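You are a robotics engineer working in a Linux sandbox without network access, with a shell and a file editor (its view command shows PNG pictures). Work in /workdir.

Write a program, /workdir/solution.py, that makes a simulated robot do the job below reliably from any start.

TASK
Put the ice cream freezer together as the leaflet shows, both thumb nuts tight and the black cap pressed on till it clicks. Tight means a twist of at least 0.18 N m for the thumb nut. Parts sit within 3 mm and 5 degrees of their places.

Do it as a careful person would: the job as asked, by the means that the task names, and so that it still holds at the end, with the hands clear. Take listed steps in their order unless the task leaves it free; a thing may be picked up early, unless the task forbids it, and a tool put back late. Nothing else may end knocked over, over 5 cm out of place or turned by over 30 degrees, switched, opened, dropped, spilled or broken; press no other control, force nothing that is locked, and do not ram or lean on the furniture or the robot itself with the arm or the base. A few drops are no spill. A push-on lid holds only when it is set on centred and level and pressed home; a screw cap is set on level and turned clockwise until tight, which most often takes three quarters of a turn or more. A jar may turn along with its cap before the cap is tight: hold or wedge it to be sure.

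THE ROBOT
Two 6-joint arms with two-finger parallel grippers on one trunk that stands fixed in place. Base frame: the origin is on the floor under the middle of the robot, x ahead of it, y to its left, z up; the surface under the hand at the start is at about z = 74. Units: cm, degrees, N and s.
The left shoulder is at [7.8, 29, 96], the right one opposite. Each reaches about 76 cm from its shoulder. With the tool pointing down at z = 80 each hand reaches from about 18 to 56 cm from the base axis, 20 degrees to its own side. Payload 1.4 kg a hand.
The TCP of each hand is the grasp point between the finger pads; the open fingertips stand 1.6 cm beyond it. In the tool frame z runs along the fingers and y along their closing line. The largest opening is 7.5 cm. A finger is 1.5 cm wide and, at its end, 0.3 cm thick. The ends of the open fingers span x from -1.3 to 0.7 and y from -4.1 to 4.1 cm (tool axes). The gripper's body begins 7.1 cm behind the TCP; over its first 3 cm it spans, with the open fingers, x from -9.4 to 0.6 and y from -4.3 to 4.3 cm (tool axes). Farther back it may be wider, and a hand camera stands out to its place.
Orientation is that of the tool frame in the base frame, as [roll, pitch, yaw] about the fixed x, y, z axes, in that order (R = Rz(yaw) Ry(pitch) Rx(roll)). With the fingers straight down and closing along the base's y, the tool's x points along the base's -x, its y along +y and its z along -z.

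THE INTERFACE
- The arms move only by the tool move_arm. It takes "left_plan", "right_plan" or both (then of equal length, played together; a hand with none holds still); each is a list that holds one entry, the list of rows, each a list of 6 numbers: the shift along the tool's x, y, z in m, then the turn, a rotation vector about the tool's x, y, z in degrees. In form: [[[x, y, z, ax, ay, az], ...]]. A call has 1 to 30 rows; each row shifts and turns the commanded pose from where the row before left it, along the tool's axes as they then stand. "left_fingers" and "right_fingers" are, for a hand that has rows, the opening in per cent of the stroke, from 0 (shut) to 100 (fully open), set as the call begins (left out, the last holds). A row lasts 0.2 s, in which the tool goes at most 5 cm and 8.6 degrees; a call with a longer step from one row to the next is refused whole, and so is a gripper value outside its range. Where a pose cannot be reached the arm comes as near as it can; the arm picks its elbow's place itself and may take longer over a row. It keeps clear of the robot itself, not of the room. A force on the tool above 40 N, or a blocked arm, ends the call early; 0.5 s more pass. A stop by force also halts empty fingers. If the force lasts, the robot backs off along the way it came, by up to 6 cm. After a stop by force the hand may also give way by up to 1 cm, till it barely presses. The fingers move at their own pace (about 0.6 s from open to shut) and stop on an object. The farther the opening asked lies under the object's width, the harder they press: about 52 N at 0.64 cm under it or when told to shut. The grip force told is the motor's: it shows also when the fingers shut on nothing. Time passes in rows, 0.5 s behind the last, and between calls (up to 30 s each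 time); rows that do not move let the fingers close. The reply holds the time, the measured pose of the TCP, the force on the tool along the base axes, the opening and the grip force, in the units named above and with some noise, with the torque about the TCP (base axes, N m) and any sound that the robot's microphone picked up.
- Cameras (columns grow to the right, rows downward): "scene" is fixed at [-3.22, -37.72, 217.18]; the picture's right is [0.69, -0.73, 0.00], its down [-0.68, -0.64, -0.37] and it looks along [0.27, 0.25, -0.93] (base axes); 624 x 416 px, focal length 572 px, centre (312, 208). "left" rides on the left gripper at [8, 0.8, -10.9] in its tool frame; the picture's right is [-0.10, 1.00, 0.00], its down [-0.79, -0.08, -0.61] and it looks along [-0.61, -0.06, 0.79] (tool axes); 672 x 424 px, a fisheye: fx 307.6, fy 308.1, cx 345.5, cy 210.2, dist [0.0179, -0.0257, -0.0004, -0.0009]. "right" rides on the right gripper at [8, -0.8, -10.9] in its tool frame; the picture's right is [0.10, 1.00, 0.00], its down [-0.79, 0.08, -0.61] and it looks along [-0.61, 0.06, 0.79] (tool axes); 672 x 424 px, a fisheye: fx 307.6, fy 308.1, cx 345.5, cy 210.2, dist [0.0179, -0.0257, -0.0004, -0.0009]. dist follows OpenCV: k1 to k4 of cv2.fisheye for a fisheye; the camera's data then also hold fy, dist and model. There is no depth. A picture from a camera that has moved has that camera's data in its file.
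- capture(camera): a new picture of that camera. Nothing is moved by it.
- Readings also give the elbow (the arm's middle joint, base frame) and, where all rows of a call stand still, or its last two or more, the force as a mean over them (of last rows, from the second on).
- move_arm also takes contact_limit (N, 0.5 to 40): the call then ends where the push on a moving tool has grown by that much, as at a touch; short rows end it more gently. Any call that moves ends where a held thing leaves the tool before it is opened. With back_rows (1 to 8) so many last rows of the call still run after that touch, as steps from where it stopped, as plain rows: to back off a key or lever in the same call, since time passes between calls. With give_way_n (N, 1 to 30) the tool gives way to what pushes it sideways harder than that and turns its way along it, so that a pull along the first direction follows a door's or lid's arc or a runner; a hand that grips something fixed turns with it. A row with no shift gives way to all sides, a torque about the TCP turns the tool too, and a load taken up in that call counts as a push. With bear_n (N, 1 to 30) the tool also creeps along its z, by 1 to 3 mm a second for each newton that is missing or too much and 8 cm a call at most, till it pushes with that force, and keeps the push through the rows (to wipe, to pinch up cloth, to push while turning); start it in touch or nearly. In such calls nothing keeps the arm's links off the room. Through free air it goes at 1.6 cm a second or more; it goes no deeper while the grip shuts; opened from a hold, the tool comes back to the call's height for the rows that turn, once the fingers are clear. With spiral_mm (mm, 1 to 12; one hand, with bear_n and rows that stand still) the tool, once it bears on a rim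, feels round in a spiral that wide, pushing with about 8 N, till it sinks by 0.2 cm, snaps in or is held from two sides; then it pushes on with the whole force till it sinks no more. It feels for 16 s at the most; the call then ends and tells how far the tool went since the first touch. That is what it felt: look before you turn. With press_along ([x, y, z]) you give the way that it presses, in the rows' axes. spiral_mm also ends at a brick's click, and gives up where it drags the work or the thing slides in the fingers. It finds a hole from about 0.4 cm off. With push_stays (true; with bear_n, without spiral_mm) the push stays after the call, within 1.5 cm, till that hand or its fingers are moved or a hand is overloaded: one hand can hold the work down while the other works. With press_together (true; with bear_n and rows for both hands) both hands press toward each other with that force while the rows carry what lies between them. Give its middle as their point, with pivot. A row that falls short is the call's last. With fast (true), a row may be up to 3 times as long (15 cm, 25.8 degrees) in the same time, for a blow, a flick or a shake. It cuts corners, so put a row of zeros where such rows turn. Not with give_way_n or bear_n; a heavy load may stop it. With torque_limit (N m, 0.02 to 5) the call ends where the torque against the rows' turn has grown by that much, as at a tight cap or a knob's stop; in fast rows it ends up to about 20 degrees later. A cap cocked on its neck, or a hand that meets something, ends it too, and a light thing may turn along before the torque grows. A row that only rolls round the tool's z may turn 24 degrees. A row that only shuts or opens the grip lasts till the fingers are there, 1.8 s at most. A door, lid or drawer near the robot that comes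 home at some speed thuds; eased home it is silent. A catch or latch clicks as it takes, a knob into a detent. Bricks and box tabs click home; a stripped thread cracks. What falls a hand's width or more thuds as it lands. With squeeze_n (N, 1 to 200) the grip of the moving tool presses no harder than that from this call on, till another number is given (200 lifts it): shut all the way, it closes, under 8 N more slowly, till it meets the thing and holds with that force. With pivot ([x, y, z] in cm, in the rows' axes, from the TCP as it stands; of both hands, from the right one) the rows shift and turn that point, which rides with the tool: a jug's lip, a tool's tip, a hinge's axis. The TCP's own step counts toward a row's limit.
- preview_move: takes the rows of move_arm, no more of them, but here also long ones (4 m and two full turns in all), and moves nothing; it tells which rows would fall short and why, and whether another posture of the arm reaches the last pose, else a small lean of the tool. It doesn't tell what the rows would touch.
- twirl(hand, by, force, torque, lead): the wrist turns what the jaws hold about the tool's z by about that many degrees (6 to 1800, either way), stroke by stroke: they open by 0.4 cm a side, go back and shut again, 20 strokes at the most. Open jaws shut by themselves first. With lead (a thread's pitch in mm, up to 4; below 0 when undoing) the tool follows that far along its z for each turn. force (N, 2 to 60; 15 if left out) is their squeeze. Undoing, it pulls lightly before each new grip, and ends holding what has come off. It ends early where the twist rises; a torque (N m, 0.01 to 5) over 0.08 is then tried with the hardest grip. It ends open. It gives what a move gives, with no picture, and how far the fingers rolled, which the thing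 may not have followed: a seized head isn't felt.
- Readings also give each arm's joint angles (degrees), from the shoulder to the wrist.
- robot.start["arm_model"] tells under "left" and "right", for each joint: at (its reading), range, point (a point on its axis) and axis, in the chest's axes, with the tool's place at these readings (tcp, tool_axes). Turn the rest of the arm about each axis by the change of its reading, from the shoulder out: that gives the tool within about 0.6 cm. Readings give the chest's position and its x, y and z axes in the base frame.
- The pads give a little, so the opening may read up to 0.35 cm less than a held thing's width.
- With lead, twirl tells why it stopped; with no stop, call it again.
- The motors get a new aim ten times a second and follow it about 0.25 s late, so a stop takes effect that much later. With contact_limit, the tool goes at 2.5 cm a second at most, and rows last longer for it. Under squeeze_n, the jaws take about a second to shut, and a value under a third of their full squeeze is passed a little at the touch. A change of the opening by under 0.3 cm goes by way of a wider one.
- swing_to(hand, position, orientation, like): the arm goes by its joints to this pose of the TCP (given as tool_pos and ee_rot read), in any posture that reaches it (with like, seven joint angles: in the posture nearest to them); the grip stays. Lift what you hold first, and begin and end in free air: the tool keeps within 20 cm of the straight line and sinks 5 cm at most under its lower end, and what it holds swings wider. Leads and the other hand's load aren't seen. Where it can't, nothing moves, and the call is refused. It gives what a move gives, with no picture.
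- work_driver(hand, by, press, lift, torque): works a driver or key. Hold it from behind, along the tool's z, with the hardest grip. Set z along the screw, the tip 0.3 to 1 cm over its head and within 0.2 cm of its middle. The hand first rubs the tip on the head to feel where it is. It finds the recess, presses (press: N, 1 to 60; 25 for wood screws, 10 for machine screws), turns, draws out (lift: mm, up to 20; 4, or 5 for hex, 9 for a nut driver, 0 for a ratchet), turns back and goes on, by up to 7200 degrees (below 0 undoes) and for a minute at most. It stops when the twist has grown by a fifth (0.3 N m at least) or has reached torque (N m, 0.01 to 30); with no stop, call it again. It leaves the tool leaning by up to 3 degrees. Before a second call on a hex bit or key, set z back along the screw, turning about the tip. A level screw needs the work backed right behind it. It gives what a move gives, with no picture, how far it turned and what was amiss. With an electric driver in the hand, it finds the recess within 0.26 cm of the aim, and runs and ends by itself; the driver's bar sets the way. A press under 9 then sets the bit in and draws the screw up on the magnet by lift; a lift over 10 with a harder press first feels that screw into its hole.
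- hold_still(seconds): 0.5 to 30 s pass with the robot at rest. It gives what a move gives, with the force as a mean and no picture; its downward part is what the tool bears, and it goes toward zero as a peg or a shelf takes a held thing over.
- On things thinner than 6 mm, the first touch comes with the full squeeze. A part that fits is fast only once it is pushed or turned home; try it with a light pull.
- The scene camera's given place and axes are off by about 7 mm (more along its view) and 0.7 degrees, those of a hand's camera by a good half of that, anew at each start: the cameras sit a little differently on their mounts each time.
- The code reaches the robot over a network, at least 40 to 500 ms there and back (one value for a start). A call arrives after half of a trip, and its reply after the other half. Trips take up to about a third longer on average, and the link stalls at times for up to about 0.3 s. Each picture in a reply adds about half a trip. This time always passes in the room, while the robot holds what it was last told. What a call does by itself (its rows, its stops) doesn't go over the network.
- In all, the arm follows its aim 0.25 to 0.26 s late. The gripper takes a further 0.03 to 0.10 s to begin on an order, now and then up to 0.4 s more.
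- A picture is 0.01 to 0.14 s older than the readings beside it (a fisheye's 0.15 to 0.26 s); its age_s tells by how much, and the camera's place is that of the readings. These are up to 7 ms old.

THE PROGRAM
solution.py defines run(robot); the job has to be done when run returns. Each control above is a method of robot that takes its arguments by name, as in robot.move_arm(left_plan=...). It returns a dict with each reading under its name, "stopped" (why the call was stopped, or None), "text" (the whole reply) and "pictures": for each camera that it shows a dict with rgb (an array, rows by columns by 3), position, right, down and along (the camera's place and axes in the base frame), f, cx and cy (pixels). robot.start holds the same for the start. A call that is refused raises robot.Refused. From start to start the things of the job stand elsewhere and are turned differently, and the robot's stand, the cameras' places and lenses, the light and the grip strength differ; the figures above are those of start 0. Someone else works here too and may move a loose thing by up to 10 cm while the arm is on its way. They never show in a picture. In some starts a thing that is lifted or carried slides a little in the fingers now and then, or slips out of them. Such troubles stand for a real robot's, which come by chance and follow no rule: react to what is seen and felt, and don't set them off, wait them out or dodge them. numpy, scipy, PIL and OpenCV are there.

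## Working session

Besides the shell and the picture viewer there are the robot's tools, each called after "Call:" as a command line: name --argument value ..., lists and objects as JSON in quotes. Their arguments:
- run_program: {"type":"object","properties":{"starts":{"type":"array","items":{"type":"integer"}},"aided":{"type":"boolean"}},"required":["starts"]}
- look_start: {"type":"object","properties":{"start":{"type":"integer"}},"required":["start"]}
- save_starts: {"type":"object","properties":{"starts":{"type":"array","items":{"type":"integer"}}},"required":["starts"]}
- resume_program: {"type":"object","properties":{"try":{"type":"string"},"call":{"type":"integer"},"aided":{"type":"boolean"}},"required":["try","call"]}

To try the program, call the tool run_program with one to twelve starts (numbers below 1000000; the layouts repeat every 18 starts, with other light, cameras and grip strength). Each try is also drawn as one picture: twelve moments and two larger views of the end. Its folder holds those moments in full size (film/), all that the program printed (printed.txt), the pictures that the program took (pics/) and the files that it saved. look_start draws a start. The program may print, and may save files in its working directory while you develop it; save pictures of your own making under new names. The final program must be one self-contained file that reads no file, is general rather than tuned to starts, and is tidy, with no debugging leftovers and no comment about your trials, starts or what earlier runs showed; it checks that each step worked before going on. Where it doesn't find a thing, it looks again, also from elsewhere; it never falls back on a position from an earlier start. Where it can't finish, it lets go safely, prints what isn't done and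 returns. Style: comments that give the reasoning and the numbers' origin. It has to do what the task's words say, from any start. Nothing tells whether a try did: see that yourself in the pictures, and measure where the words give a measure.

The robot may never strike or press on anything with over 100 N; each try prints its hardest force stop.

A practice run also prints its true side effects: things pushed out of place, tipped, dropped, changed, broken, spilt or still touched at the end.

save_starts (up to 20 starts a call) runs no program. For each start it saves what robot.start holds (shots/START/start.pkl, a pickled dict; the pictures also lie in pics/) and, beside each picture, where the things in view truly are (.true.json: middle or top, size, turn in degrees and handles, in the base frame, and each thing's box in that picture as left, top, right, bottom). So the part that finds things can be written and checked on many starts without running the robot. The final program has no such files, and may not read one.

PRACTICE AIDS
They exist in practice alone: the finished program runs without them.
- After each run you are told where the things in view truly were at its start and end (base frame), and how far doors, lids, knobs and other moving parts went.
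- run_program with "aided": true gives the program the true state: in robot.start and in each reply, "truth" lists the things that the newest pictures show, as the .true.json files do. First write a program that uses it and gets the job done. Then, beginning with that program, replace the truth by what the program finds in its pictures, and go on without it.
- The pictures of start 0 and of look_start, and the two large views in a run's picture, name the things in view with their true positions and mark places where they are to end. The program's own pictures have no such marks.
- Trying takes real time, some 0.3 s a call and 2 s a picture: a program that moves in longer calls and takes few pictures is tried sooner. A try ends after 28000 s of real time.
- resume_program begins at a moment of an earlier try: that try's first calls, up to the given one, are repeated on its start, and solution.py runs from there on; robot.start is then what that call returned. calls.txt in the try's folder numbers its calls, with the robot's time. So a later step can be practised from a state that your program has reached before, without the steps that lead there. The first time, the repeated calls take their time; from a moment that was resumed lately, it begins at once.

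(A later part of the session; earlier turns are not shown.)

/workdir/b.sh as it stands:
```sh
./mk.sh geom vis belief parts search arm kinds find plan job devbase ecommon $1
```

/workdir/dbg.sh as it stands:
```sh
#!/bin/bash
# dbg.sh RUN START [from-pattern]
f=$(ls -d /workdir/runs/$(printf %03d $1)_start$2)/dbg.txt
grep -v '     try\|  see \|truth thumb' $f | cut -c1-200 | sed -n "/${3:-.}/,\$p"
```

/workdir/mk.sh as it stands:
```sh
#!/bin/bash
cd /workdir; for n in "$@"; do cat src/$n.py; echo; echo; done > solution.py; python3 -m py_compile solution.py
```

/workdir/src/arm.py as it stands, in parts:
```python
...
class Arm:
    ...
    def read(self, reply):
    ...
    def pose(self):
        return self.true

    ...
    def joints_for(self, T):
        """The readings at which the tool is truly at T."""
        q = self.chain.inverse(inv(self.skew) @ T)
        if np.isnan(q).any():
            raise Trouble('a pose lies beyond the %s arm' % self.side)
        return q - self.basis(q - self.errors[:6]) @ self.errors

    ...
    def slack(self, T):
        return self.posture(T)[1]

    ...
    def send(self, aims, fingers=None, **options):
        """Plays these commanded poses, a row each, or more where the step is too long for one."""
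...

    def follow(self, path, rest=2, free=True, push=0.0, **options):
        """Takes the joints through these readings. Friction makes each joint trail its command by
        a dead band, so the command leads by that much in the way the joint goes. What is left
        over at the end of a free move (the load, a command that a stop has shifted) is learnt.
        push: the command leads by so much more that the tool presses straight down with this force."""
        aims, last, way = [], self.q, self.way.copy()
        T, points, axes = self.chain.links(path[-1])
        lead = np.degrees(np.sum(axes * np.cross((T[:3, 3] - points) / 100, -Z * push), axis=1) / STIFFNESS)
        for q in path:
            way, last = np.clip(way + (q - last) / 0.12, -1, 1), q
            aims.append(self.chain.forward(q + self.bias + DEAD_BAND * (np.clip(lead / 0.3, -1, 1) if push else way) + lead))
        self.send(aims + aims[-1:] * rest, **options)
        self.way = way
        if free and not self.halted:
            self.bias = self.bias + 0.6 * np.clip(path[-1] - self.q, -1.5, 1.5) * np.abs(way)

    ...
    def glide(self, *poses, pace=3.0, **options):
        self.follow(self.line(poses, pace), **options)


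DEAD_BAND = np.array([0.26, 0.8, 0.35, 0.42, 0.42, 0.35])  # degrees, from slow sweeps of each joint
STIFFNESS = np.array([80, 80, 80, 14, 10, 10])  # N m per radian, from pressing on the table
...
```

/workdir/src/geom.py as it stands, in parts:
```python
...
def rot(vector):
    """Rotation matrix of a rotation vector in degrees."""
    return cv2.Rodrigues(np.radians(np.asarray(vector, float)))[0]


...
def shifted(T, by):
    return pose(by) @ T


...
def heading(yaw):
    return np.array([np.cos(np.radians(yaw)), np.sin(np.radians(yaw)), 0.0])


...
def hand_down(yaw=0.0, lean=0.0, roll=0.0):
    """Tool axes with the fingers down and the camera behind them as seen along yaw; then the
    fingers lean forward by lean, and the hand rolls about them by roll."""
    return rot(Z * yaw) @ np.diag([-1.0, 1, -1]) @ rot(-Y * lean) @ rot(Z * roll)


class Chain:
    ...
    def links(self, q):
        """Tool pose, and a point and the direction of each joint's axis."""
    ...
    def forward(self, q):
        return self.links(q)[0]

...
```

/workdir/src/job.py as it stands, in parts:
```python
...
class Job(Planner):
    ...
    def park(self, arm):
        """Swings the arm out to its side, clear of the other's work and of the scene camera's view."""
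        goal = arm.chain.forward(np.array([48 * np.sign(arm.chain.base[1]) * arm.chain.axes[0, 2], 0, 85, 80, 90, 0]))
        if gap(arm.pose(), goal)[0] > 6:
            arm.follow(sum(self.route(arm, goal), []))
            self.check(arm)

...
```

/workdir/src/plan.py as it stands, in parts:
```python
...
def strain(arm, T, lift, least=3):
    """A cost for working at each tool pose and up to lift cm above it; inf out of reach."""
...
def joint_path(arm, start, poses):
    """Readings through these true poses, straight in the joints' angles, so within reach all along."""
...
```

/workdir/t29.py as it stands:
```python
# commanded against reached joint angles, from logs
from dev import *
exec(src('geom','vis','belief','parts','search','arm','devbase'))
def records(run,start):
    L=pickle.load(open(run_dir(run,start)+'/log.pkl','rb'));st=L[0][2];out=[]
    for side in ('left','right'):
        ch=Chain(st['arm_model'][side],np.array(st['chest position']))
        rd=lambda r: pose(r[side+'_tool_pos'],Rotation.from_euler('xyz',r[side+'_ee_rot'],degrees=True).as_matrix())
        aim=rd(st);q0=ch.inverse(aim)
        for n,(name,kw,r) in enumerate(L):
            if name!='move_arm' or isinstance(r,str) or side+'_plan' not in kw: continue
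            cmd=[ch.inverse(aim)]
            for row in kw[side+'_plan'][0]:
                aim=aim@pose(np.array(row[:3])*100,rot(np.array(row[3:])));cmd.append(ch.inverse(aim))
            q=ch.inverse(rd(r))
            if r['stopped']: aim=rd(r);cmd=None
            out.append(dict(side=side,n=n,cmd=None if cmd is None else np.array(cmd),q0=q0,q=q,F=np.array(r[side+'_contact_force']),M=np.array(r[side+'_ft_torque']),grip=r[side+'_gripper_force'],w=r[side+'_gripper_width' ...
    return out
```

```bash
cd /workdir; cp solution.py old/sol_024.py; cat > brief.sh <<'E'
#!/bin/bash
for d in /workdir/runs/$(printf %03d $1)_start${2:-*}; do echo "##### $d"; grep -v '     try\|  see \|truth \|stroke \|turned to\|in hand\|lifted\|   gate\|at grip\|=== state\|tighten\|   start \|torque grew\|sunk 0\|press 8\|heard.: .snap' $d/dbg.txt | cut -c1-170 | awk '/^PICK|^FIT|^SCREW|released/{printf "%s | ", ($1=="released"? "rel" $3 $4 $5 $6 : $1 " " $2 " " $3 " " $4 " " $5 " " $6 " " $7); if($1=="released")print ""; next}{print}' ; done
E
chmod +x brief.sh; ./brief.sh 24
```

```text
##### /workdir/runs/024_start1
  survey 0 missing []
PICK canister left cost 0.3 lean 16 | FIT canister cost 0.1 lean 16  | rel[0.08-0.020.18] | 
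PICK dasher left cost 0.8 lean 24 | FIT dasher cost 0.4 lean 24  | rel[0.25-0.020.02] | 
PICK lid left cost 0.3 lean 16 | FIT lid cost 0.2 lean 16  | rel[0.18-0.010.04] | 
PICK bridge right cost 5.0 lean 40 | FIT bridge cost 2.6 lean 40  | rel[0.120.030.27]True | 
PICK nut left cost 1.2 lean 12 | FIT nut cost 1.1 lean 12  | rel[0.040.610.21]True | 
SCREW left 24 190.0 340.0   | no hand can take the nut
no hand can take the nut
no hand can take the nut
no hand can take the nut
no hand can take the nut
no hand can take the nut
no hand can take the nut
no hand can take the nut
no hand can take the nut
no hand can take the nut
no hand can take the nut
no hand can take the nut
no hand can take the nut
no hand can take the nut
DONE [('canister', True), ('dasher', True), ('lid', True), ('bridge', True), ('nut', np.True_), ('nut', False), ('crank', False), ('cap', False)]
##### /workdir/runs/024_start13
  survey 0 missing ['canister', 'lid']
  survey 1 missing []
PICK canister left cost 1.2 lean 32 | FIT canister cost 0.6 lean 32  |    sunk 1 [0.19 0.02 0.38] F [-6.4  3.9 -0.5]
rel[0.020.0.09]True | 
PICK dasher left cost 1.8 lean 40 | FIT dasher cost 0.9 lean 40  | rel[0.23-0.020.21] | 
PICK lid left cost 1.2 lean 32 | FIT lid cost 0.6 lean 32  | rel[0.240.071.81]True | 
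PICK bridge right cost 12.8 lean 35 | FIT bridge cost 10.0 lean 35  | rel[0.10.050.34]True | 
PICK nut left cost 2.2 lean 28 | FIT nut cost 1.7 lean 28  | rel[0.010.630.33]True | 
SCREW left 48 190.0 310.0   | PICK nut right cost 2.4 lean 28 | FIT nut cost 2.0 lean 28  | rel[0.040.640.22]True | 
SCREW right 48 240.0 360.0   | PICK crank right cost 11.8 lean 0 | SET DOWN crank [ 30.84 -22.85  74.43   1.49   3.82 -44.96] cost 2.6 lean 4
PICK crank left cost 1.4 lean 32 |    route short by -0.046198438713182854
FIT crank cost 0.6 lean 32  | rel[0.010.227.67]True | 
PICK cap left cost 1.0 lean 28 | FIT cap cost 0.5 lean 28  | rel[0.160.030.58]True | 
DONE [('canister', True), ('dasher', True), ('lid', True), ('bridge', True), ('nut', np.True_), ('nut', np.True_), ('crank', True), ('cap', True)]
##### /workdir/runs/024_start14
  survey 0 missing []
PICK canister left cost 0.5 lean 20 | FIT canister cost 0.2 lean 20  | rel[0.050.010.11]True | 
PICK dasher left cost 0.7 lean 24 | FIT dasher cost 0.3 lean 24  | rel[0.02-0.030.47] | 
PICK lid left cost 0.7 lean 24 | FIT lid cost 0.3 lean 24  | rel[0.060.010.07]True | 
PICK bridge right cost 22.6 lean 8 | the crank is not where it was
  survey 0 missing []
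PICK bridge right cost 22.6 lean 8 | SET DOWN bridge [ 33.    5.   74.   -0.    0.  112.5] cost 10.3 lean 8
PICK bridge left cost 9.7 lean 40 | FIT bridge cost 8.8 lean 40  | rel[0.20.240.72]True | 
PICK nut left cost 1.8 lean 20 | FIT nut cost 1.4 lean 21  | rel[0.070.610.27]True | 
SCREW left 32 190.0 330.0   | PICK nut left cost 1.9 lean 20 | FIT nut cost 1.9 lean 20  | rel[0.050.680.16]True | 
SCREW left 40 170.0 300.0   | PICK crank right cost 17.3 lean 56 | SET DOWN crank [30.03 29.85 74.23 -3.47  1.99 -0.01] cost 2.3 lean 52
PICK crank left cost 0.3 lean 16 | FIT crank cost 0.2 lean 17  |    sunk 1 [0.43 2.25 2.18] F [ 4.8 -0.6  9.8]
   sunk 2 [0.55 2.25 2.2 ] F [ 4.9 -0.3  7.9]
   sunk 3 [0.66 2.26 2.44] F [ 6.7 -1.5  9.7]
the crank does not go on
FIT crank cost 0.2 lean 17  | rel[0.060.248.13]True | 
PICK cap left cost 1.8 lean 36 | FIT cap cost 0.8 lean 36  | rel[0.080.070.14]True | 
DONE [('canister', True), ('dasher', True), ('lid', True), ('bridge', True), ('nut', np.True_), ('nut', np.True_), ('crank', True), ('cap', True)]
##### /workdir/runs/024_start4
  survey 0 missing []
PICK canister left cost 0.7 lean 24 | FIT canister cost 0.3 lean 24  | rel[0.06-0.010.1 | 
PICK dasher left cost 0.4 lean 16 | FIT dasher cost 0.2 lean 16  | rel[0.17-0.010.18] | 
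PICK lid left cost 0.1 lean 8 | the lid is not where it was
  survey 0 missing []
PICK lid left cost 0.3 lean 16 | FIT lid cost 0.1 lean 16  | rel[0.03-0.0.11] | 
PICK bridge right cost 4.4 lean 40 | FIT bridge cost 1.5 lean 40  | rel[0.050.060.24]True | 
PICK nut left cost 2.9 lean 16 | FIT nut cost 1.7 lean 16  | rel[0.020.580.53]True | 
SCREW left 8 165.0 335.0   | PICK nut left cost 6.6 lean 44 |    route short by -0.6211818257695667
   route short by -0.621175812853004
FIT nut cost 2.5 lean 44  |    route short by -0.9769727522941123
   sunk 1 [0.46 0.85 1.22] F [ 1.6 -0.2  2.7]
   sunk 2 [0.68 0.87 1.45] F [ 2.3 -1.6  4.3]
   sunk 3 [0.03 0.63 0.13] F [-0.1 -0.7  5.5]
rel[0.080.630.2] | 
SCREW left 16 150.0 300.0   | PICK crank right cost 13.7 lean 40 | SET DOWN crank [ 34.1   -7.67  74.     0.     0.   112.5 ] cost 1.7 lean 40
PICK crank left cost 0.8 lean 8 | FIT crank cost 0.8 lean 8  |    sunk 1 [0.15 1.27 1.1 ] F [ 3.7 -0.8 10.6]
   sunk 2 [0.1  0.03 0.36] F [ 5.4 -2.5  5.4]
rel[0.070.27.72]True | 
PICK cap left cost 0.9 lean 24 | FIT cap cost 0.3 lean 24  | rel[0.060.051.1] | 
DONE [('canister', True), ('dasher', True), ('lid', True), ('bridge', True), ('nut', np.True_), ('nut', np.True_), ('crank', True), ('cap', True)]
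##### /workdir/runs/024_start5
  survey 0 missing ['cap']
  survey 1 missing []
PICK canister left cost 0.0 lean 4 | FIT canister cost 0.0 lean 4  | rel[0.080.040.21]True | 
PICK dasher left cost 0.7 lean 24 | FIT dasher cost 0.3 lean 24  | rel[0.27-0.020.18] | 
PICK lid left cost 1.2 lean 32 | FIT lid cost 0.6 lean 32  | rel[0.240.091.64]True | 
PICK bridge left cost 2.5 lean 40 | FIT bridge cost 1.0 lean 40  | rel[0.10.050.27]True | 
PICK nut left cost 1.0 lean 0 | FIT nut cost 0.9 lean 1  | rel[0.020.660.56]True | 
SCREW left 0 235.0 405.0   | PICK nut left cost 1.0 lean 0 | FIT nut cost 1.0 lean 0  | rel[0.040.650.54]True | 
SCREW left 8 245.0 415.0   | PICK crank right cost 11.5 lean 0 | SET DOWN crank [ 28.     2.89  74.    -0.     0.   -90.  ] cost 0.8 lean 0
PICK crank left cost 0.7 lean 0 | FIT crank cost 3.5 lean 1  | rel[0.090.111.52]True | 
PICK cap left cost 0.1 lean 8 | FIT cap cost 0.0 lean 8  | rel[0.27-0.140.33] | 
DONE [('canister', True), ('dasher', True), ('lid', True), ('bridge', True), ('nut', np.True_), ('nut', np.True_), ('crank', True), ('cap', True)]
##### /workdir/runs/024_start7
  survey 0 missing ['dasher']
  survey 1 missing []
PICK canister left cost 1.7 lean 36 | FIT canister cost 0.7 lean 36  | rel[0.010.0.18]True | 
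PICK dasher left cost 0.6 lean 20 | FIT dasher cost 0.2 lean 20  |    sunk 1 [ 0.17 -0.    0.08] F [-0.7  0.4  1.4]
rel[0.110.080.06]True | 
PICK lid left cost 0.3 lean 16 | FIT lid cost 0.1 lean 15  | rel[0.150.010.12]True | 
PICK bridge right cost 10.6 lean 21 | FIT bridge cost 8.3 lean 21  |    sunk 1 [ 0.14 -0.02  0.19] F [3.2 2.8 3.4]
rel[0.080.030.22]True | 
PICK nut right cost 1.2 lean 8 | FIT nut cost 1.0 lean 9  | rel[0.030.620.17]True | 
SCREW left 0 215.0 385.0   | PICK nut right cost 3.2 lean 36 |    route short by -0.27963970103020186
   route short by -0.28061930182161676
FIT nut cost 2.5 lean 36  |    sunk 1 [0.52 0.85 1.38] F [6.9 3.1 1.6]
   sunk 2 [0.58 0.87 1.56] F [6.9 4.3 4. ]
   sunk 3 [0.8  0.86 1.97] F [7.9 4.2 3.1]
the nut does not go on
FIT nut cost 2.5 lean 36  | rel[0.030.590.33]True | 
SCREW left 48 260.0 370.0   | PICK crank left cost 2.0 lean 32 | FIT crank cost 1.4 lean 32  |    sunk 1 [0.4  1.31 1.29] F [ 4.3 -1.3  8.7]
   sunk 2 [0.39 1.32 1.33] F [ 5.9 -0.9  6.6]
   sunk 3 [0.39 1.32 1.4 ] F [ 7.1 -1.5  6.1]
rel[0.160.7311.24] | 
PICK crank left cost 2.8 lean 23 | FIT crank cost 1.4 lean 32  |    sunk 1 [0.96 2.25 2.36] F [ 4.6 -1.3 11.6]
   sunk 2 [1.11 2.25 2.69] F [ 2.3 -0.4 11.5]
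   sunk 3 [1.12 2.27 3.26] F [0.5 0.  6.4]
the crank does not go on
FIT crank cost 1.4 lean 32  | rel[0.180.267.8] | 
PICK cap right cost 0.7 lean 24 | FIT cap cost 0.3 lean 24  |    sunk 1 [0.77 0.96 1.49] F [1.5 1.3 5.5]
   sunk 2 [0.81 0.96 1.8 ] F [4.6 2.  7.3]
   sunk 3 [0.78 0.98 1.76] F [5.9 3.3 4.1]
the cap does not go on
FIT cap cost 0.5 lean 25  | rel[0.120.130.6] | 
DONE [('canister', True), ('dasher', True), ('lid', True), ('bridge', True), ('nut', np.True_), ('nut', np.True_), ('crank', True), ('cap', True)]
```

```bash
cd /workdir && ./dbg.sh 24 7 'state nut4' | grep -v 'stroke \|turned to\|in hand\|lifted\|tighten' | cut -c1-150; ./dbg.sh 24 14 'state nut5' | cut -c1-150 | sed -n 8,40p;  ./dbg.sh 24 4 'state nut4' | cut -c1-150 | sed -n 1,24p
```

```text
=== state nut4 at call 252
PICK nut right cost 3.2 lean 36 [ 54.13 -10.49  76.12]
   route short by -0.27963970103020186
   route short by -0.28061930182161676
at grip right # 260 true [ 54.15 -10.65  76.1 ] err [-0.02 -0.06 -0.04] [0.09 0.1  0.21] F [-4.7 -1.3  2.3] [-0.09  0.02  0.  ] w 4.75 0.1
FIT nut cost 2.5 lean 36
   gate pail 15.9 off [-0.06 -0.57  0.09] [-0.73  0.72 -0.55] F [-7.3 -4.9 -2.5]
   gate pail 15.9 off [0.13 0.25 0.18] [ 0.24 -0.53 -0.01] F [5.6 2.1 0. ]
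   gate pail 15.9 off [-0.21  0.2  -0.06] [0.18 0.25 0.43] F [5.9 3.1 0.3]
   gate pail 15.9 off [-0.06 -0.09  0.25] [-0.12  0.19  0.13] F [-0.4  0.3  0.4]
=== state nut_over at call 271
   sunk 0 [0.47 0.84 1.06] F [5.7 3.9 2. ]
   sunk 1 [0.52 0.85 1.38] F [6.9 3.1 1.6]
   sunk 2 [0.58 0.87 1.56] F [6.9 4.3 4. ]
   sunk 3 [0.8  0.86 1.97] F [7.9 4.2 3.1]
the nut does not go on
FIT nut cost 2.5 lean 36
   gate pail 15.9 off [ 0.14 -0.04  0.48] [-0.14 -0.4   0.27] F [-4.7 -4.3 -1.4]
   gate pail 15.9 off [0.13 0.15 0.28] [ 0.23 -0.36 -0.03] F [3.3 1.5 0.3]
   gate pail 15.9 off [0.05 0.08 0.07] [ 0.1  -0.19  0.01] F [ 2.7  1.2 -0.1]
=== state nut_over at call 289
   sunk 0 [0.04 0.62 0.31] F [-1.7 -0.9  0.6]
   start 0.0 0.0 30.014977349297524
   released nut [0.03 0.59 0.33] True False
SCREW left 48 260.0 370.0
   # 423 move_arm stopped in row 8 (left hand): the torque grew by the amount asked; the commanded pose is now the measured one {'stopped in row 8 (le
=== state nut5 at call 434
PICK crank left cost 2.0 lean 32 [ 35.86 -18.45  75.93]
at grip left # 441 true [ 35.84 -18.39  75.88] err [ 0.01  0.05 -0.06] [0.11 0.   0.01] F [-5.   6.5  1.5] [-0.02 -0.02 -0.02] w 4.19 0.0
      truth crank [37.9, -21.4, 78.1] -52.0 1 [75.5, 80.7]
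FIT crank cost 1.4 lean 32
   gate dasher 15.8 off [-0.02  0.46  0.7 ] [ 0.6  -0.15  0.96] F [ 0.5 -0.7  2.4]
   gate dasher 15.8 off [-0.05  0.    0.02] [-0.03  0.11 -0.08] F [-0.9  1.7  1.2]
   gate dasher 14.83 off [-0.04 -0.01  0.98] [-0.02  0.11 -0.05] F [-0.9  1.7  1.2]
   gate dasher 14.83 off [-0.11 -0.07 -0.08] [ 0.13  0.04 -0.08] F [0.5 0.4 2. ]
   gate dasher 14.83 off [-0.14 -0.05 -0.09] [ 0.14  0.02 -0.29] F [-4.3  2.4 -0.9]
   gate dasher 14.83 off [-0.1  -0.03 -0.09] [ 0.15  0.08 -0.19] F [-5.5  3.2 -2.4]
=== state crank_over at call 455
   sunk 0 [0.38 1.31 1.09] F [ 3.8 -1.8  9.2]
      truth crank [44.7, -0.6, 93.1] -87.0 1 [90.5, 95.7]
   sunk 1 [0.4  1.31 1.29] F [ 4.3 -1.3  8.7]
      truth crank [44.7, -0.6, 93.1] -87.0 1 [90.5, 95.7]
   sunk 2 [0.39 1.32 1.33] F [ 5.9 -0.9  6.6]
      truth crank [44.6, -0.6, 93.1] -88.0 1 [90.5, 95.7]
   sunk 3 [0.39 1.32 1.4 ] F [ 7.1 -1.5  6.1]
      truth crank [44.7, -0.6, 93.1] -87.0 1 [90.5, 95.7]
   released crank [ 0.16  0.73 11.24] True False
      truth crank [44.7, -0.9, 91.9] -88.0 11 [88.7, 95.1]
PICK crank left cost 2.8 lean 23 [44.23  3.48 91.94]
at grip left # 480 true [44.09  3.52 92.01] err [-0.14  0.05  0.05] [ 0.17  0.06 -0.03] F [-6.5  4.9 -2.4] [-0.02  0.07 -0.06] w 4.18 0.0
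      truth crank [44.7, -0.8, 94.3] -88.0 11 [91.1, 97.5]
FIT crank cost 1.4 lean 32
   gate dasher 15.8 off [ 0.12 -0.11 -0.  ] [ 0.4  -0.17  0.21] F [ 6.3 -2.6  2.4]
   gate dasher 15.8 off [-0.25 -0.18 -0.15] [ 0.03  0.37 -0.34] F [ 5.2 -3.1  1. ]
   gate dasher 15.8 off [-0.08 -0.02  0.03] [-0.13  0.04 -0.18] F [ 0.2 -0.5 -1.8]
   gate dasher 14.83 off [-0.07  0.19  1.05] [-0.15  0.05 -0.2 ] F [ 0.2 -0.5 -1.8]
   gate dasher 14.83 off [0.33 0.17 0.78] [-0.28 -0.56  0.16] F [0.4 1.1 2. ]
   gate dasher 14.83 off [0.29 0.14 0.65] [-0.72 -0.71  0.33] F [ 6.3 -1.4  6.6]
   gate dasher 14.83 off [0.28 0.06 0.61] [-0.67 -0.66  0.24] F [-0.8  3.2  3.9]
   gate dasher 14.83 off [0.27 0.05 0.61] [-0.68 -0.68  0.16] F [1.4 0.7 6.6]
=== state crank_over at call 498
   sunk 0 [0.53 2.24 1.97] F [ 1.8  2.8 10.6]
      truth crank [44.8, -0.7, 94.0] -87.0 2 [91.4, 96.6]
   sunk 1 [0.96 2.25 2.36] F [ 4.6 -1.3 11.6]
      truth crank [44.5, -1.4, 94.0] -88.0 2 [91.4, 96.7]
   sunk 2 [1.11 2.25 2.69] F [ 2.3 -0.4 11.5]
      truth crank [44.6, -1.5, 94.1] -88.0 3 [91.4, 96.7]
   sunk 3 [1.12 2.27 3.26] F [0.5 0.  6.4]
      truth crank [44.6, -1.4, 94.1] -88.0 3 [91.4, 96.8]
the crank does not go on
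FIT crank cost 1.4 lean 32
   gate dasher 15.8 off [-0.49  0.2  -0.4 ] [ 0.62  0.6  -0.03] F [-1.4  1.4  1.9]
   gate dasher 15.8 off [-0.38  0.06 -0.42] [ 0.46  0.54 -0.06] F [-6.5  4.5 -1.1]
   gate dasher 15.8 off [-0.3  -0.04 -0.44] [ 0.58  0.84 -0.33] F [-6.3  2.7 -1.6]
   gate dasher 15.8 off [-0.04 -0.2  -0.44] [ 0.13  0.11 -0.27] F [ 7.1 -3.8  1. ]
   gate dasher 15.8 off [-0.26 -0.05 -0.35] [ 0.33  0.48 -0.08] F [ 1.4 -1.4 -1.7]
   gate dasher 14.83 off [-0.23 -0.05  0.62] [ 0.34  0.49 -0.1 ] F [ 1.4 -1.4 -1.7]
   gate dasher 14.83 off [ 0.14 -0.15  0.36] [-0.08 -0.15  0.03] F [ 4.8 -3.9  1.3]
   gate dasher 14.83 off [-0.1   0.02 -0.26] [0.24 0.35 0.  ] F [ 5.1 -3.6  0. ]
   gate dasher 14.83 off [ 0.1  -0.41  0.05] [-0.09 -0.31 -0.07] F [ 2.8 -3.1 -1. ]
   gate dasher 14.83 off [-0.08 -0.26 -0.33] [-0.07  0.3   0.07] F [ 6.5 -3.9  0.2]
=== state crank_over at call 530
   sunk 0 [0.29 0.1  1.36] F [ 0.7 -1.9  2.9]
      truth crank [44.4, -0.3, 91.8] -90.0 1 [89.2, 94.4]
   released crank [0.18 0.26 7.8 ] True False
      truth crank [44.5, -0.7, 91.5] -88.0 7 [88.5, 94.5]
=== state crank6 at call 537
PICK cap right cost 0.7 lean 24 [ 51.16 -16.39  76.03]
at grip right # 546 true [ 51.17 -16.44  75.93] err [-0.01 -0.05 -0.09] [-0.06  0.18 -0.06] F [-5.1 -0.9  1.7] [-0.04  0.03 -0.08] w 3.91 0.1
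      truth crank cap [51.7, -17.2, 77.2] 0.0 0 [76.3, 78.1]
FIT cap cost 0.3 lean 24
   gate dasher 15.8 off [-0.24 -0.02  0.74] [0.83 0.03 0.04] F [-0.2  0.1  1.7]
   gate dasher 15.8 off [-0.1  -0.07 -0.31] [-0.14  0.78  0.14] F [-5.  -4.2 -2.2]
   gate dasher 15.8 off [ 0.11 -0.04 -0.24] [-0.12  0.16  0.85] F [ 2.3  1.8 -1. ]
   gate dasher 15.8 off [ 0.02 -0.03 -0.03] [-0.01  0.03  0.13] F [5.8 4.2 2.2]
=== state cap_over at call 557
   sunk 0 [0.63 0.98 1.46] F [6.  3.1 4.2]
      truth crank cap [44.8, 2.7, 92.3] 15.0 2 [91.4, 93.2]
   sunk 1 [0.77 0.96 1.49] F [1.5 1.3 5.5]
      truth crank cap [44.9, 2.8, 92.3] 15.0 2 [91.4, 93.2]
   sunk 2 [0.81 0.96 1.8 ] F [4.6 2.  7.3]
      truth crank cap [45.0, 2.8, 92.3] 15.0 2 [91.4, 93.2]
   sunk 3 [0.78 0.98 1.76] F [5.9 3.3 4.1]
      truth crank cap [45.0, 2.8, 92.3] 15.0 2 [91.4, 93.3]
the cap does not go on
FIT cap cost 0.5 lean 25
   gate dasher 15.8 off [-0.56  0.11  0.91] [ 0.5  -0.53  0.05] F [-2.  -0.9  0.7]
   gate dasher 15.8 off [-0.27 -0.22 -0.27] [-0.59  0.77 -0.35] F [-5.1 -3.6 -2.4]
   gate dasher 15.8 off [ 0.46  0.3  -0.36] [ 0.25 -0.22  0.17] F [ 1.8  1.  -1. ]
   gate dasher 15.8 off [0.09 0.01 0.24] [ 0.24 -0.22  0.13] F [4.8 5.4 1.8]
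=== state cap_over at call 577
   sunk 0 [0.23 0.21 0.23] F [-1.6  0.1  1.6]
      truth crank cap [44.4, 2.4, 91.5] 15.0 1 [90.6, 92.5]
   # 581 move_arm None {'heard': 'snap'}
   press 8 [ 0.22 -0.03  0.06] F [0.4 0.  8.3] snap
      truth crank cap [44.4, 2.4, 91.4] 15.0 1 [90.5, 92.3]
   released cap [0.12 0.13 0.6 ] True True
      truth crank cap [44.3, 2.4, 91.4] 15.0 0 [90.5, 92.3]
=== state cap7 at call 585
DONE [('canister', True), ('dasher', True), ('lid', True), ('bridge', True), ('nut', np.True_), ('nut', np.True_), ('crank', True), ('cap', True)]
PICK crank left cost 0.3 lean 16 [29.82 29.87 75.91]
at grip left # 446 true [29.94 29.94 75.91] err [ 0.1  -0.   -0.01] [-0.02 -0.01  0.06] F [-1.9  1.4  2.4] [0.05 0.04 0.  ] w 4.23 0.1
lifted left # 449 true [29.81 29.88 78.51]  F [-0.2  1.2 -4.5] [ 0.03 -0.02 -0.01] w 2.07 53.0
   in hand moved [-0.01  0.01  0.07 -0.38  0.53  0.13]
      truth crank [33.5, 30.2, 79.1] 1.0 0 [76.6, 81.6]
FIT crank cost 0.2 lean 17
   gate dasher 15.8 off [ 0.21 -0.24  0.56] [-0.09 -0.21 -0.05] F [0.6 0.  0.8]
   gate dasher 15.8 off [-0.05 -0.15 -0.45] [ 0.27  0.43 -0.37] F [ 7.2 -1.   0.1]
   gate dasher 15.8 off [-0.08 -0.12 -0.38] [ 0.23  0.4  -0.23] F [ 2.1 -0.6 -1.4]
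   gate dasher 15.8 off [-0.04 -0.04  0.2 ] [ 0.02  0.28 -0.06] F [ 5.3 -1.6 -0.8]
   gate dasher 14.83 off [-0.04 -0.04  1.18] [ 0.02  0.33 -0.07] F [ 5.3 -1.6 -0.8]
   gate dasher 14.83 off [ 0.17 -0.01  0.63] [-0.16 -0.83 -0.04] F [ 8.2 -2.4  2.9]
   gate dasher 14.83 off [ 0.21 -0.    0.6 ] [-0.19 -0.9   0.06] F [ 2.9 -1.4  6.7]
   gate dasher 14.83 off [ 0.2  -0.02  0.62] [-0.28 -1.1   0.03] F [-0.8  0.1  4.8]
   gate dasher 14.83 off [ 0.2  -0.05  0.62] [-0.26 -1.1   0.04] F [ 0.7 -0.1  6. ]
=== state crank_over at call 467
   sunk 0 [0.32 2.23 1.86] F [ 3.8 -1.1 12.7]
      truth crank [56.7, 20.3, 94.0] -1.0 2 [91.4, 96.7]
   sunk 1 [0.43 2.25 2.18] F [ 4.8 -0.6  9.8]
      truth crank [56.8, 20.2, 94.0] -2.0 3 [91.4, 96.7]
   sunk 2 [0.55 2.25 2.2 ] F [ 4.9 -0.3  7.9]
      truth crank [56.9, 20.2, 94.0] -2.0 3 [91.4, 96.7]
   sunk 3 [0.66 2.26 2.44] F [ 6.7 -1.5  9.7]
      truth crank [57.0, 20.2, 94.1] -2.0 3 [91.4, 96.7]
the crank does not go on
FIT crank cost 0.2 lean 17
   gate dasher 15.8 off [-0.18  0.12 -0.45] [0.27 1.26 0.02] F [ 3.6 -0.6  3.2]
   gate dasher 15.8 off [-0.04  0.2  -0.85] [0.31 1.58 0.03] F [ 3.8 -0.9  0.3]
   gate dasher 15.8 off [-0.08  0.03 -0.91] [0.19 0.94 0.22] F [ 5.7 -0.9  0.9]
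   gate dasher 14.83 off [-0.12 -0.06  0.11] [0.2  0.94 0.21] F [ 5.7 -0.9  0.9]
   gate dasher 14.83 off [ 0.01 -0.05 -0.11] [0.08 0.13 0.01] F [ 8.  -1.5  1.3]
=== state crank_over at call 489
   sunk 0 [0.07 0.09 0.54] F [ 2.2 -1.2  3.9]
=== state nut4 at call 243
PICK nut left cost 6.6 lean 44 [63.48  6.63 76.04]
   route short by -0.6211818257695667
   route short by -0.621175812853004
at grip left # 252 true [63.56  6.92 76.05] err [-0.02  0.08 -0.02] [ 0.23  0.3  -0.11] F [-7.   3.   1.6] [-0.03 -0.09  0.03] w 4.69 0.0
lifted left # 255 true [63.11  7.27 77.38]  F [ 2.5 -1.3 -2.8] [-0.02 -0.02  0.04] w 2.68 49.8
   in hand moved [-0.05 -0.01 -0.06 -0.21 -0.27 -0.89]
FIT nut cost 2.5 lean 44
   route short by -0.9769727522941123
   gate pail 15.9 off [-0.03 -0.18  0.29] [-0.19 -0.24 -0.07] F [0.3 1.2 1.9]
   gate pail 15.9 off [-0.16 -0.07 -0.3 ] [ 0.06  0.09 -0.73] F [-0.1 -0.3  0.1]
   gate pail 15.9 off [-0.14  0.09 -0.31] [ 0.25  0.23 -0.48] F [-0.2 -0.2 -1.5]
   gate pail 15.9 off [-0.06  0.2  -0.24] [ 0.53  0.11 -0.33] F [-0.2 -0.1 -2.8]
   gate pail 15.9 off [0.11 0.05 0.01] [ 0.13 -0.11 -0.6 ] F [ 0.6 -0.8 -2.4]
=== state nut_over at call 265
   sunk 0 [0.43 0.85 1.4 ] F [-0.7  1.5  3.1]
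   sunk 1 [0.46 0.85 1.22] F [ 1.6 -0.2  2.7]
   sunk 2 [0.68 0.87 1.45] F [ 2.3 -1.6  4.3]
   sunk 3 [0.03 0.63 0.13] F [-0.1 -0.7  5.5]
   start 140.0 300.0 209.440476429932
   released nut [0.08 0.63 0.2 ] True False
SCREW left 16 150.0 300.0
   stroke 1 [0.02 0.59 0.14] drags [] False off [-0.15  0.04 -0.08]
     turned to 150 torque 0.12 [-9.7  5.3 -0.4]
```

```bash
cd /workdir && cat > t31.py <<'E'
from t29 import *
for run,start in [(23,0),(23,2),(24,1),(24,4),(24,13),(24,14),(24,7),(24,5)]:
    A=records(run,start)
    for side in('left','right'):
        R=[r for r in A if r['side']==side];out=[]
        for j in range(6):
            same,opp=[],[];last=None
            for r in R:
                if r['cmd'] is None or np.abs(r['q']-r['q0']).max()>7 or 8<r['grip']<40: last=None;continue
                mv=r['q'][j]-r['q0'][j];d=np.diff(r['cmd'][:,j]);d=d[np.abs(d)>1e-3]
                if abs(mv)<0.1 or not len(d) or np.sign(d[-1])!=np.sign(mv): continue
                e=r['cmd'][-1,j]-r['q'][j]
                if last: (same if last[0]==np.sign(mv) else opp).append((e-last[1])*np.sign(mv))
                last=(np.sign(mv),e)
            mad=lambda x: 1.48*np.median(np.abs(x-np.median(x))) if len(x) else 0
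            out.append(f'{np.median(opp)/2 if opp else 0:.2f}±{mad(opp)/2:.2f}({len(opp):2d}) s{mad(same):.2f}')
        print(start,side[0],' | '.join(out))
E
python3 t31.py
```

```text
0 l 0.12±0.20(11) s0.09 | 0.70±0.22(17) s0.18 | 0.38±0.25(18) s0.42 | 0.33±0.31(16) s0.30 | 0.27±0.14(10) s0.23 | 0.29±0.03(12) s0.40
0 r 0.12±0.00( 1) s0.12 | 0.88±0.08( 5) s0.18 | 0.25±0.13( 2) s0.40 | 0.37±0.40( 2) s0.70 | 0.31±0.09( 3) s0.21 | 0.11±0.02( 4) s0.26
2 l 0.12±0.11( 7) s0.08 | 0.74±0.35(12) s0.18 | 0.71±0.40(11) s0.35 | 0.49±0.27(15) s0.44 | 0.18±0.12( 8) s0.32 | 0.26±0.27( 5) s0.22
2 r 0.39±0.25( 2) s0.11 | 0.82±0.12(10) s0.38 | 0.54±0.35(10) s0.61 | 0.35±0.32(12) s0.46 | 0.22±0.03( 9) s0.05 | 0.20±0.11( 9) s0.28
1 l 0.15±0.04( 4) s0.11 | 0.79±0.04( 8) s0.23 | 0.34±0.13(10) s0.46 | 0.36±0.21(10) s0.31 | 0.16±0.08(12) s0.20 | 0.08±0.18( 3) s0.17
1 r 0.18±0.01( 2) s0.07 | 1.12±0.00( 1) s0.50 | 0.16±0.56( 4) s0.33 | 0.12±0.33( 4) s0.64 | 0.00±0.00( 0) s0.00 | 0.16±0.00( 1) s0.45
4 l 0.08±0.09(15) s0.11 | 0.89±0.25(20) s0.44 | 0.46±0.22(16) s0.42 | 0.47±0.20(28) s0.39 | 0.23±0.16(13) s0.10 | 0.22±0.19( 9) s0.30
4 r 0.29±0.00( 1) s0.20 | 0.77±0.08( 4) s0.50 | 0.19±0.37( 2) s0.50 | 0.24±0.06( 2) s0.37 | 0.31±0.08( 2) s0.00 | 0.19±0.11( 2) s0.00
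13 l 0.11±0.10( 9) s0.14 | 0.81±0.20(15) s0.32 | 0.16±0.19(17) s0.49 | 0.20±0.24(20) s0.40 | 0.18±0.15(21) s0.18 | 0.27±0.06( 9) s0.27
13 r 0.15±0.06( 6) s0.15 | 0.88±0.13( 6) s0.21 | 0.67±0.24( 5) s0.50 | 0.73±0.50( 9) s0.51 | 0.36±0.22( 6) s0.42 | 0.34±0.00( 1) s0.33
14 l 0.12±0.06(12) s0.10 | 0.64±0.26(26) s0.25 | 0.27±0.41(23) s0.43 | 0.25±0.14(31) s0.43 | 0.22±0.05(16) s0.19 | 0.26±0.10( 8) s0.21
14 r 0.08±0.02( 2) s0.14 | 1.27±0.14( 3) s0.46 | 0.37±0.15( 2) s0.36 | 0.45±0.24( 3) s0.08 | 0.30±0.00( 1) s0.00 | 0.00±0.00( 0) s0.00
7 l 0.22±0.19(10) s0.18 | 0.83±0.17(14) s0.46 | 0.38±0.30(17) s0.50 | 0.30±0.19(22) s0.57 | 0.23±0.26(15) s0.32 | 0.18±0.10(11) s0.25
7 r 0.10±0.06( 8) s0.12 | 0.78±0.27(23) s0.26 | 0.48±0.27(22) s0.61 | 0.19±0.29(27) s0.57 | 0.31±0.09( 9) s0.26 | 0.28±0.20( 8) s0.19
5 l 0.10±0.08( 8) s0.20 | 0.69±0.23(22) s0.29 | 0.41±0.24(12) s0.34 | 0.21±0.19(15) s0.40 | 0.17±0.14(20) s0.13 | 0.19±0.10(12) s0.41
5 r 0.00±0.00( 0) s0.00 | 0.80±0.00( 1) s0.00 | 0.41±0.00( 1) s0.00 | 0.44±0.11( 2) s0.00 | 0.00±0.00( 0) s0.00 | 0.00±0.00( 0) s0.00
```

```bash
cd /workdir && cat > t32.py <<'E'
from t29 import *
A=records(24,7)
for r in A:
    if r['side']=='right' and (252<r['n']<292 or 537<r['n']<582) and r['cmd'] is not None:
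        T,p,a=r['ch'].links(r['q']);tau=np.sum(a*(np.cross((T[:3,3]-p)/100,r['F'])+r['M']),axis=1)
        print(r['n'],len(r['cmd'])-1,'mv',np.round(r['q']-r['q0'],2),'e',r['cmd'][-1]-r['q'],'tau/K',-np.degrees(tau/STIFFNESS))
E
python3 t32.py | sed 's/  */ /g' | cut -c1-200
```

```text
254 21 mv [ 68.51 28.91 -14.99 -34. 3.72 5.42] e [-0.23 0.61 -1.16 0.02 0.06 -0.08] tau/K [ 0.44 -0.49 -1.35 -6.81 -0.96 0.83]
256 13 mv [ 0.01 12.69 27.75 -40.84 0.06 0.15] e [-0.07 0.6 0.18 -0.4 0.1 -0.03] tau/K [0.01 0.71 0.5 0.92 0.03 0. ]
258 4 mv [-1.15 3.47 -2.1 -1.02 -1.81 -2.7 ] e [-0.27 0.52 -0.79 -0.36 -0.75 -0.68] tau/K [-0.36 -0.25 -0.94 -3.71 0.88 -0.57]
260 3 mv [ 0.1 1.98 -1.94 -0.46 -0.26 0.15] e [ 0.13 0.56 -0.78 -0.26 -0.36 0.19] tau/K [-0.16 0.08 -0.85 -3.79 -0.02 0.23]
261 2 mv [ 0.03 0.06 -0.23 -0.04 -0.02 -0.06] e [ 0.09 0.5 -0.55 -0.22 -0.34 0.25] tau/K [ 0. -0.08 -0.81 -3.34 -0.13 0.26]
262 5 mv [-0.06 -2.93 -0.54 4.07 -0.02 0.06] e [ 0.11 -1.27 -0.96 0.39 -0.51 0.03] tau/K [ 0.04 -0.78 -0.62 -1.3 -0.17 0.03]
264 19 mv [ 10.58 8.37 -50.1 42.9 -12.46 -16.97] e [ 0.39 0.48 -1.14 -0.71 -0.11 0.02] tau/K [ 0.02 -1.26 -1.83 -9.34 -0.03 -0.48]
266 3 mv [ 0.5 -0.32 1.04 -2.23 -0.2 -0.03] e [ 0.14 -1.15 0.01 -0.26 -0.92 -0.02] tau/K [ 0.59 0.13 0.77 5.29 -1.72 0.69]
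268 3 mv [-0.31 -0.12 0.51 0.37 -0.55 -0.13] e [-0.06 -1.01 -0.45 0.53 -0.5 -0.34] tau/K [ 0.33 0.32 1.01 6.37 -1.13 0.41]
270 3 mv [-0.23 0.27 -1.28 1.11 0.47 0.05] e [-0.2 -0.71 -0.02 -0.52 0.11 -0.17] tau/K [-0.19 0.13 0.05 -0.18 0.63 -0.32]
272 5 mv [ 0.1 -0.36 2.75 -3.56 0.09 0.1 ] e [-0.12 -1.47 2.15 -1.52 0.16 0.13] tau/K [-0.07 0.95 1.4 6.75 0.36 0.33]
274 23 mv [-0.05 0. 0.08 -0.04 -0.14 -0.22] e [-0.07 0.8 -0.14 0.35 -0.23 -0.22] tau/K [-0.1 -0.57 -1.46 -8.47 0.01 -0.41]
275 4 mv [ 0.13 -0.31 0.58 -0.6 0.04 0.07] e [ 0.09 -1.09 1.36 -0.69 0.2 0.28] tau/K [ 0.46 0.8 1.39 7.1 -1.2 1.11]
277 23 mv [ 0.07 0.87 -1.82 1.62 -0.21 -0.05] e [-0.09 0.84 -0.08 -0.1 -0.18 -0.07] tau/K [-0. -0.73 -1.6 -9.17 0.21 -0.58]
278 4 mv [ 0.06 -0.96 2.08 -2.01 0.2 0.27] e [ 0.07 -0.95 1.01 -0.28 0.22 0.16] tau/K [0.05 1.79 2.09 8.7 0.17 0.76]
280 23 mv [-0.26 1.72 -3.47 2.74 -0.64 -0.37] e [ 0.21 0.73 0.09 -0.26 0.38 0.21] tau/K [-0.08 -0.56 -1.54 -9.45 0.78 -0.64]
281 4 mv [ 0.17 -1.45 3.15 -3.02 0.3 0.19] e [ 0.22 -1.19 1.3 0.02 0.57 0.34] tau/K [ 0.31 1.48 2. 9.18 -0.28 0.9 ]
283 3 mv [ 0.02 1.27 -3.92 3.07 -0.04 0.03] e [ 0.25 -0.2 0.3 -0.53 0.17 0.01] tau/K [-0.04 -0.88 -1.43 -7.53 0.3 -0.11]
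284 10 mv [ 0.11 -0.52 -0.27 1.99 0.65 -0.09] e [ 0.27 0.65 -0.91 -0.33 0.06 0.5 ] tau/K [ 0.35 -0.76 -1.22 -6.61 -0.82 0.2 ]
286 3 mv [ 0.1 -0.19 0.85 -0.88 -0.06 0.61] e [ 0.22 -1.13 0.72 -0.77 -0.27 0.17] tau/K [ 0.22 0.19 0.54 3.34 -0.57 0.57]
288 3 mv [-0.04 -0.16 0.76 -0.38 -0.03 -0.15] e [ 0.07 -1.08 0.4 -0.45 -0.44 0.04] tau/K [ 0.26 0.03 0.37 2.63 -0.83 -0.01]
290 5 mv [-0.06 -0.73 3.07 -2.45 0.04 -0.04] e [ 0.01 -0.88 0.97 -0.97 -0.63 -0.05] tau/K [-0.06 0.1 -0.21 -2.02 0.39 -0.55]
539 19 mv [ 61.72 14.74 4.54 -27.37 -1.73 -2.18] e [ 0.12 0.47 0.38 -0.49 -0.23 -0.15] tau/K [ 0.12 0.3 0.08 -0.77 -0.44 -0. ]
541 11 mv [ 0.09 25.98 4.86 -31.05 0.48 -0.29] e [ 0.2 0.29 1.2 -1.01 0.14 0.11] tau/K [-0.02 0.96 0.7 1.01 0.35 -0.24]
543 4 mv [ 0.06 3.7 -1.1 -2.29 -0.22 -0.32] e [ 0.19 0.15 0.05 -0.66 -0.67 -0.22] tau/K [ 0.02 -0.3 -1.13 -4.78 0.01 -0.52]
545 3 mv [ 0. 1.56 -1.07 -0.46 -0.54 -0.37] e [ 0.24 0.35 -0.11 -0.85 -0.56 -0.35] tau/K [-0.13 -0.39 -1.29 -5.39 0.19 -0.37]
546 3 mv [ 0. 0.28 -0.4 0.03 0.06 -0.09] e [ 0.26 0.11 0.15 -0.96 -0.45 -0.32] tau/K [-0.11 -0.23 -1.12 -4.91 0.17 -0.54]
547 2 mv [ 0.03 -0.01 0.02 -0.11 0.01 0.03] e [ 0.24 0.12 0.13 -0.85 -0.46 -0.35] tau/K [-0.17 -0.35 -1. -3.98 0.37 -0.53]
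548 5 mv [ 0. -2.84 -1.02 3.86 0. 0. ] e [ 0.23 -1.53 0.01 0.14 -0.45 -0.33] tau/K [ 0.31 -0.76 -0.51 -0.61 -1. -0.02]
550 19 mv [ 24.32 -2.64 -33.88 35.74 3.38 8.19] e [ 0.19 0.55 0.61 -0.41 0.35 -0.02] tau/K [-0.1 0.55 0.32 0.1 0.44 0.1 ]
552 3 mv [ 0.09 1.66 -0.81 0.22 0.58 0.04] e [ 0.16 -0.08 0.33 -1.04 0.38 -0.45] tau/K [ 0.06 -0.9 -1.5 -6.99 0.18 -0.12]
554 3 mv [ 0.19 -0.22 0.27 -0.6 0.43 -0.12] e [ 0.36 -1.78 0.99 -0.79 0.41 0.14] tau/K [ 0.01 -0.32 0.21 2.54 0.21 -0.04]
556 3 mv [ 0.15 -0.41 0.29 -0.01 0.47 0.88] e [ 0.4 -1.61 0.76 -0.21 0.34 0.4 ] tau/K [ 0.12 0.84 1.54 7.31 -0.22 0.1 ]
558 6 mv [ 0.09 -1.58 4.23 -4.13 0.26 0.1 ] e [ 0.37 -0.41 0.68 -0.42 0.19 0.46] tau/K [ 0.45 1.53 1.93 7.07 -1.03 0.49]
560 23 mv [-0.33 0.73 -1.27 0.89 -0.48 -0.29] e [ 0.18 0.83 -0.35 0.75 -0.22 0.03] tau/K [-0.16 -0.3 -1.4 -8.05 0.18 -0.11]
561 5 mv [ 0.04 -0.26 0.64 -0.77 0.14 0.2 ] e [-0.05 0.71 1.5 -0.7 -0.3 0.38] tau/K [-0.04 1.89 1.47 2.84 -0.16 0.12]
563 23 mv [-0.2 0.71 -1.47 1.4 -0.5 -0.24] e [ 0.05 0.78 -0.05 0.24 -0.02 0.01] tau/K [ 0.01 -0.71 -1.75 -9.06 -0.11 0.27]
564 5 mv [ 0.25 -1.04 2.09 -2.04 0.18 0.08] e [ 0.26 1.03 0.94 -0.13 0.51 0.44] tau/K [ 0.46 2.56 2.32 6. -0.87 0.28]
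566 23 mv [-0.15 1.54 -3.14 2.98 -0.18 -0.44] e [ 0.18 0.62 0.38 -0.49 0. 0.21] tau/K [ 0.18 -0.24 -1.22 -7.28 -0.5 0.47]
567 5 mv [ 0.23 -1.73 3.35 -2.99 0.29 0.24] e [ 0.33 -0.39 0.76 -0.16 0.38 0.48] tau/K [ 0.39 1.48 1.91 7.04 -0.96 0.39]
569 3 mv [ 0.07 0.27 -2.51 2.55 0.09 0.08] e [ 0.31 -0.16 0.03 -0.13 0.26 0.28] tau/K [ 0.44 -0.6 -1.34 -6.66 -1.02 0.86]
570 8 mv [ 0.21 -0.37 -0.48 1.65 0.01 0.05] e [-0.11 0.54 0.34 -0.25 -0.04 -0.29] tau/K [-0.17 0.2 -0.19 -2.04 0.49 -0.36]
572 3 mv [-0.51 2.12 -1.38 0.83 -0.28 -0.4 ] e [-0.1 0.15 -0.26 -0.34 -0.35 -0.34] tau/K [-0.1 -0.93 -1.47 -6.55 0.23 -0.27]
574 3 mv [-0.09 -0.14 0.09 -1.38 -0.11 -0.24] e [-0.04 -1.48 -0.26 -0.15 -0.4 -0.44] tau/K [ 0.19 -0.3 0.11 1.85 -0.73 -0.36]
576 3 mv [ 0.15 -1.33 1. 0.36 0.23 0.33] e [ 0.12 -1.28 0.53 0.5 0.07 0.19] tau/K [-0.42 0.73 1.5 7.47 1.1 -0.46]
578 6 mv [ 0.18 -0.95 3.93 -3.36 0.17 0.05] e [ 0.28 -0.4 0.24 -0.26 0.38 0.38] tau/K [-0.21 1.43 2.02 8.02 0.26 0.09]
579 4 mv [ 0.03 0.34 0.87 -0.71 -0.05 0.05] e [ 0.33 0.8 0.1 -0.24 0.5 0.33] tau/K [-0.4 0.46 0.1 -1.13 0.97 -0.07]
581 4 mv [-0.04 -0.03 0.51 -0.2 -0.19 -0.12] e [ 0.29 3.16 1.79 2.08 -0.19 0.1 ] tau/K [ 0.08 2.83 1.83 1.9 -0.53 0.18]
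```

```bash
cd /workdir && python3 - <<'E'
s=open('src/arm.py').read()
s=s.replace("DEAD_BAND = np.array([0.26, 0.8, 0.35, 0.42, 0.42, 0.35])","DEAD_BAND = np.array([0.14, 0.8, 0.38, 0.32, 0.24, 0.24])")
s=s.replace("def follow(self, path, rest=2, free=True, push=0.0, **options):","def follow(self, path, rest=2, free=True, push=0.0, gain=0.6, **options):")
s=s.replace("self.bias + 0.6 * np.clip","self.bias + gain * np.clip")
open('src/arm.py','w').write(s)
E
cat > src/e10.py <<'E'
def main(robot,start):
    job=Job(robot);rig=job.rig
    for A in rig.arms: job.park(A)
    rng=np.random.default_rng(start)
    res={}
    def err(A,T): return A.pose()[:3,3]-T[:3,3]
    def lat(A,T): return np.hypot(*err(A,T)[:2])
    def dither(A,q,gain):
        ramp=[A.q+(q-A.q)*t for t in (0.5,1)]
        amps=np.repeat(np.linspace(1.5,0.3,7)*(-1.0)**np.arange(7),2)
        sgn=np.array([1,1,-1,1,1,1])
        A.send([A.chain.forward(p+A.bias) for p in ramp+[q+a*DEAD_BAND*sgn for a in amps]+[q]*3]);A.way=np.zeros(6)
        A.bias=A.bias+gain*np.clip(q-A.q,-1.5,1.5)
    for k in range(10):
        A=rig.arms[k//5];sg=1 if A is rig.left else -1
        if k==5: job.park(rig.left)
        while True:
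            r=rng.uniform(28,52);b=rng.uniform(-40,5)*sg;lean=rng.uniform(0,45)
            T=pose(np.r_[(A.chain.base+heading(b)*r)[:2],93.0],hand_down(b+rng.uniform(-30,30),lean))
            if strain(A,T,3)<3: break
        for name in rng.permutation(list('ABCDE')):
            A.follow(joint_path(A,A.q,[shifted(T,np.r_[rng.normal(0,3,2),5]) if A.slack(shifted(T,[5,0,5]))>5 else shifted(T,Z*4),shifted(T,Z*1.2)]))
            n=robot.n;hs=[]
            if name=='A':
                for a in range(5):
                    if lat(A,T)<0.06+0.02*a and err(A,T)[2]<0.85 or a==4: break
                    A.glide(shifted(T,Z*.45),pace=1.2);hs.append(err(A,T))
            if name=='B':
                for a in range(5):
                    if lat(A,T)<0.06+0.02*a and err(A,T)[2]<0.85 or a==4: break
                    q=A.joints_for(shifted(T,Z*.45));s=np.sign(A.joints_for(T)-q+1e-9);s[1]=1;s*=[.3,.6,1,1,.5,.5]
                    A.follow([q-s,q-s,q-s*.66,q-s*.33,q],gain=.7);hs.append(err(A,T))
            if name in 'CE':
                for rep in range(3):
                    for h in (0.85,0.55,0.3)[rep>0:]:
                        A.glide(shifted(T,Z*h),pace=.5,gain=0.9 if name=='C' else 0.6,rest=2 if name=='C' else 5);hs.append(err(A,T))
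                    if lat(A,T)<0.1+0.03*rep or rep==2: break
                    A.glide(shifted(T,Z*1.0),pace=1.2,free=False)
            if name=='D':
                for a in range(5):
                    if lat(A,T)<0.06+0.02*a and err(A,T)[2]<0.85 or a==4: break
                    dither(A,A.joints_for(shifted(T,Z*.45)),0.8);hs.append(err(A,T))
            e0=err(A,T);A.glide(shifted(T,-Z*.1),pace=.5,free=False);e=err(A,T)
            R=rot(-Z*b)
            print(k,name,f'lean {lean:.0f} r {r:.0f} calls',robot.n-n,'hover',R@e0,'dip',R@e,'|',*[R@h for h in hs])
            res.setdefault(name,[]).append(R@e)
    for n,v in sorted(res.items()): v=np.array(v);print(n,'mean',v.mean(0),'rms',np.sqrt((v**2).mean(0)),'lat',np.sort(np.hypot(v[:,0],v[:,1])))
E
./b.sh e10
```

```text
(no output)
```

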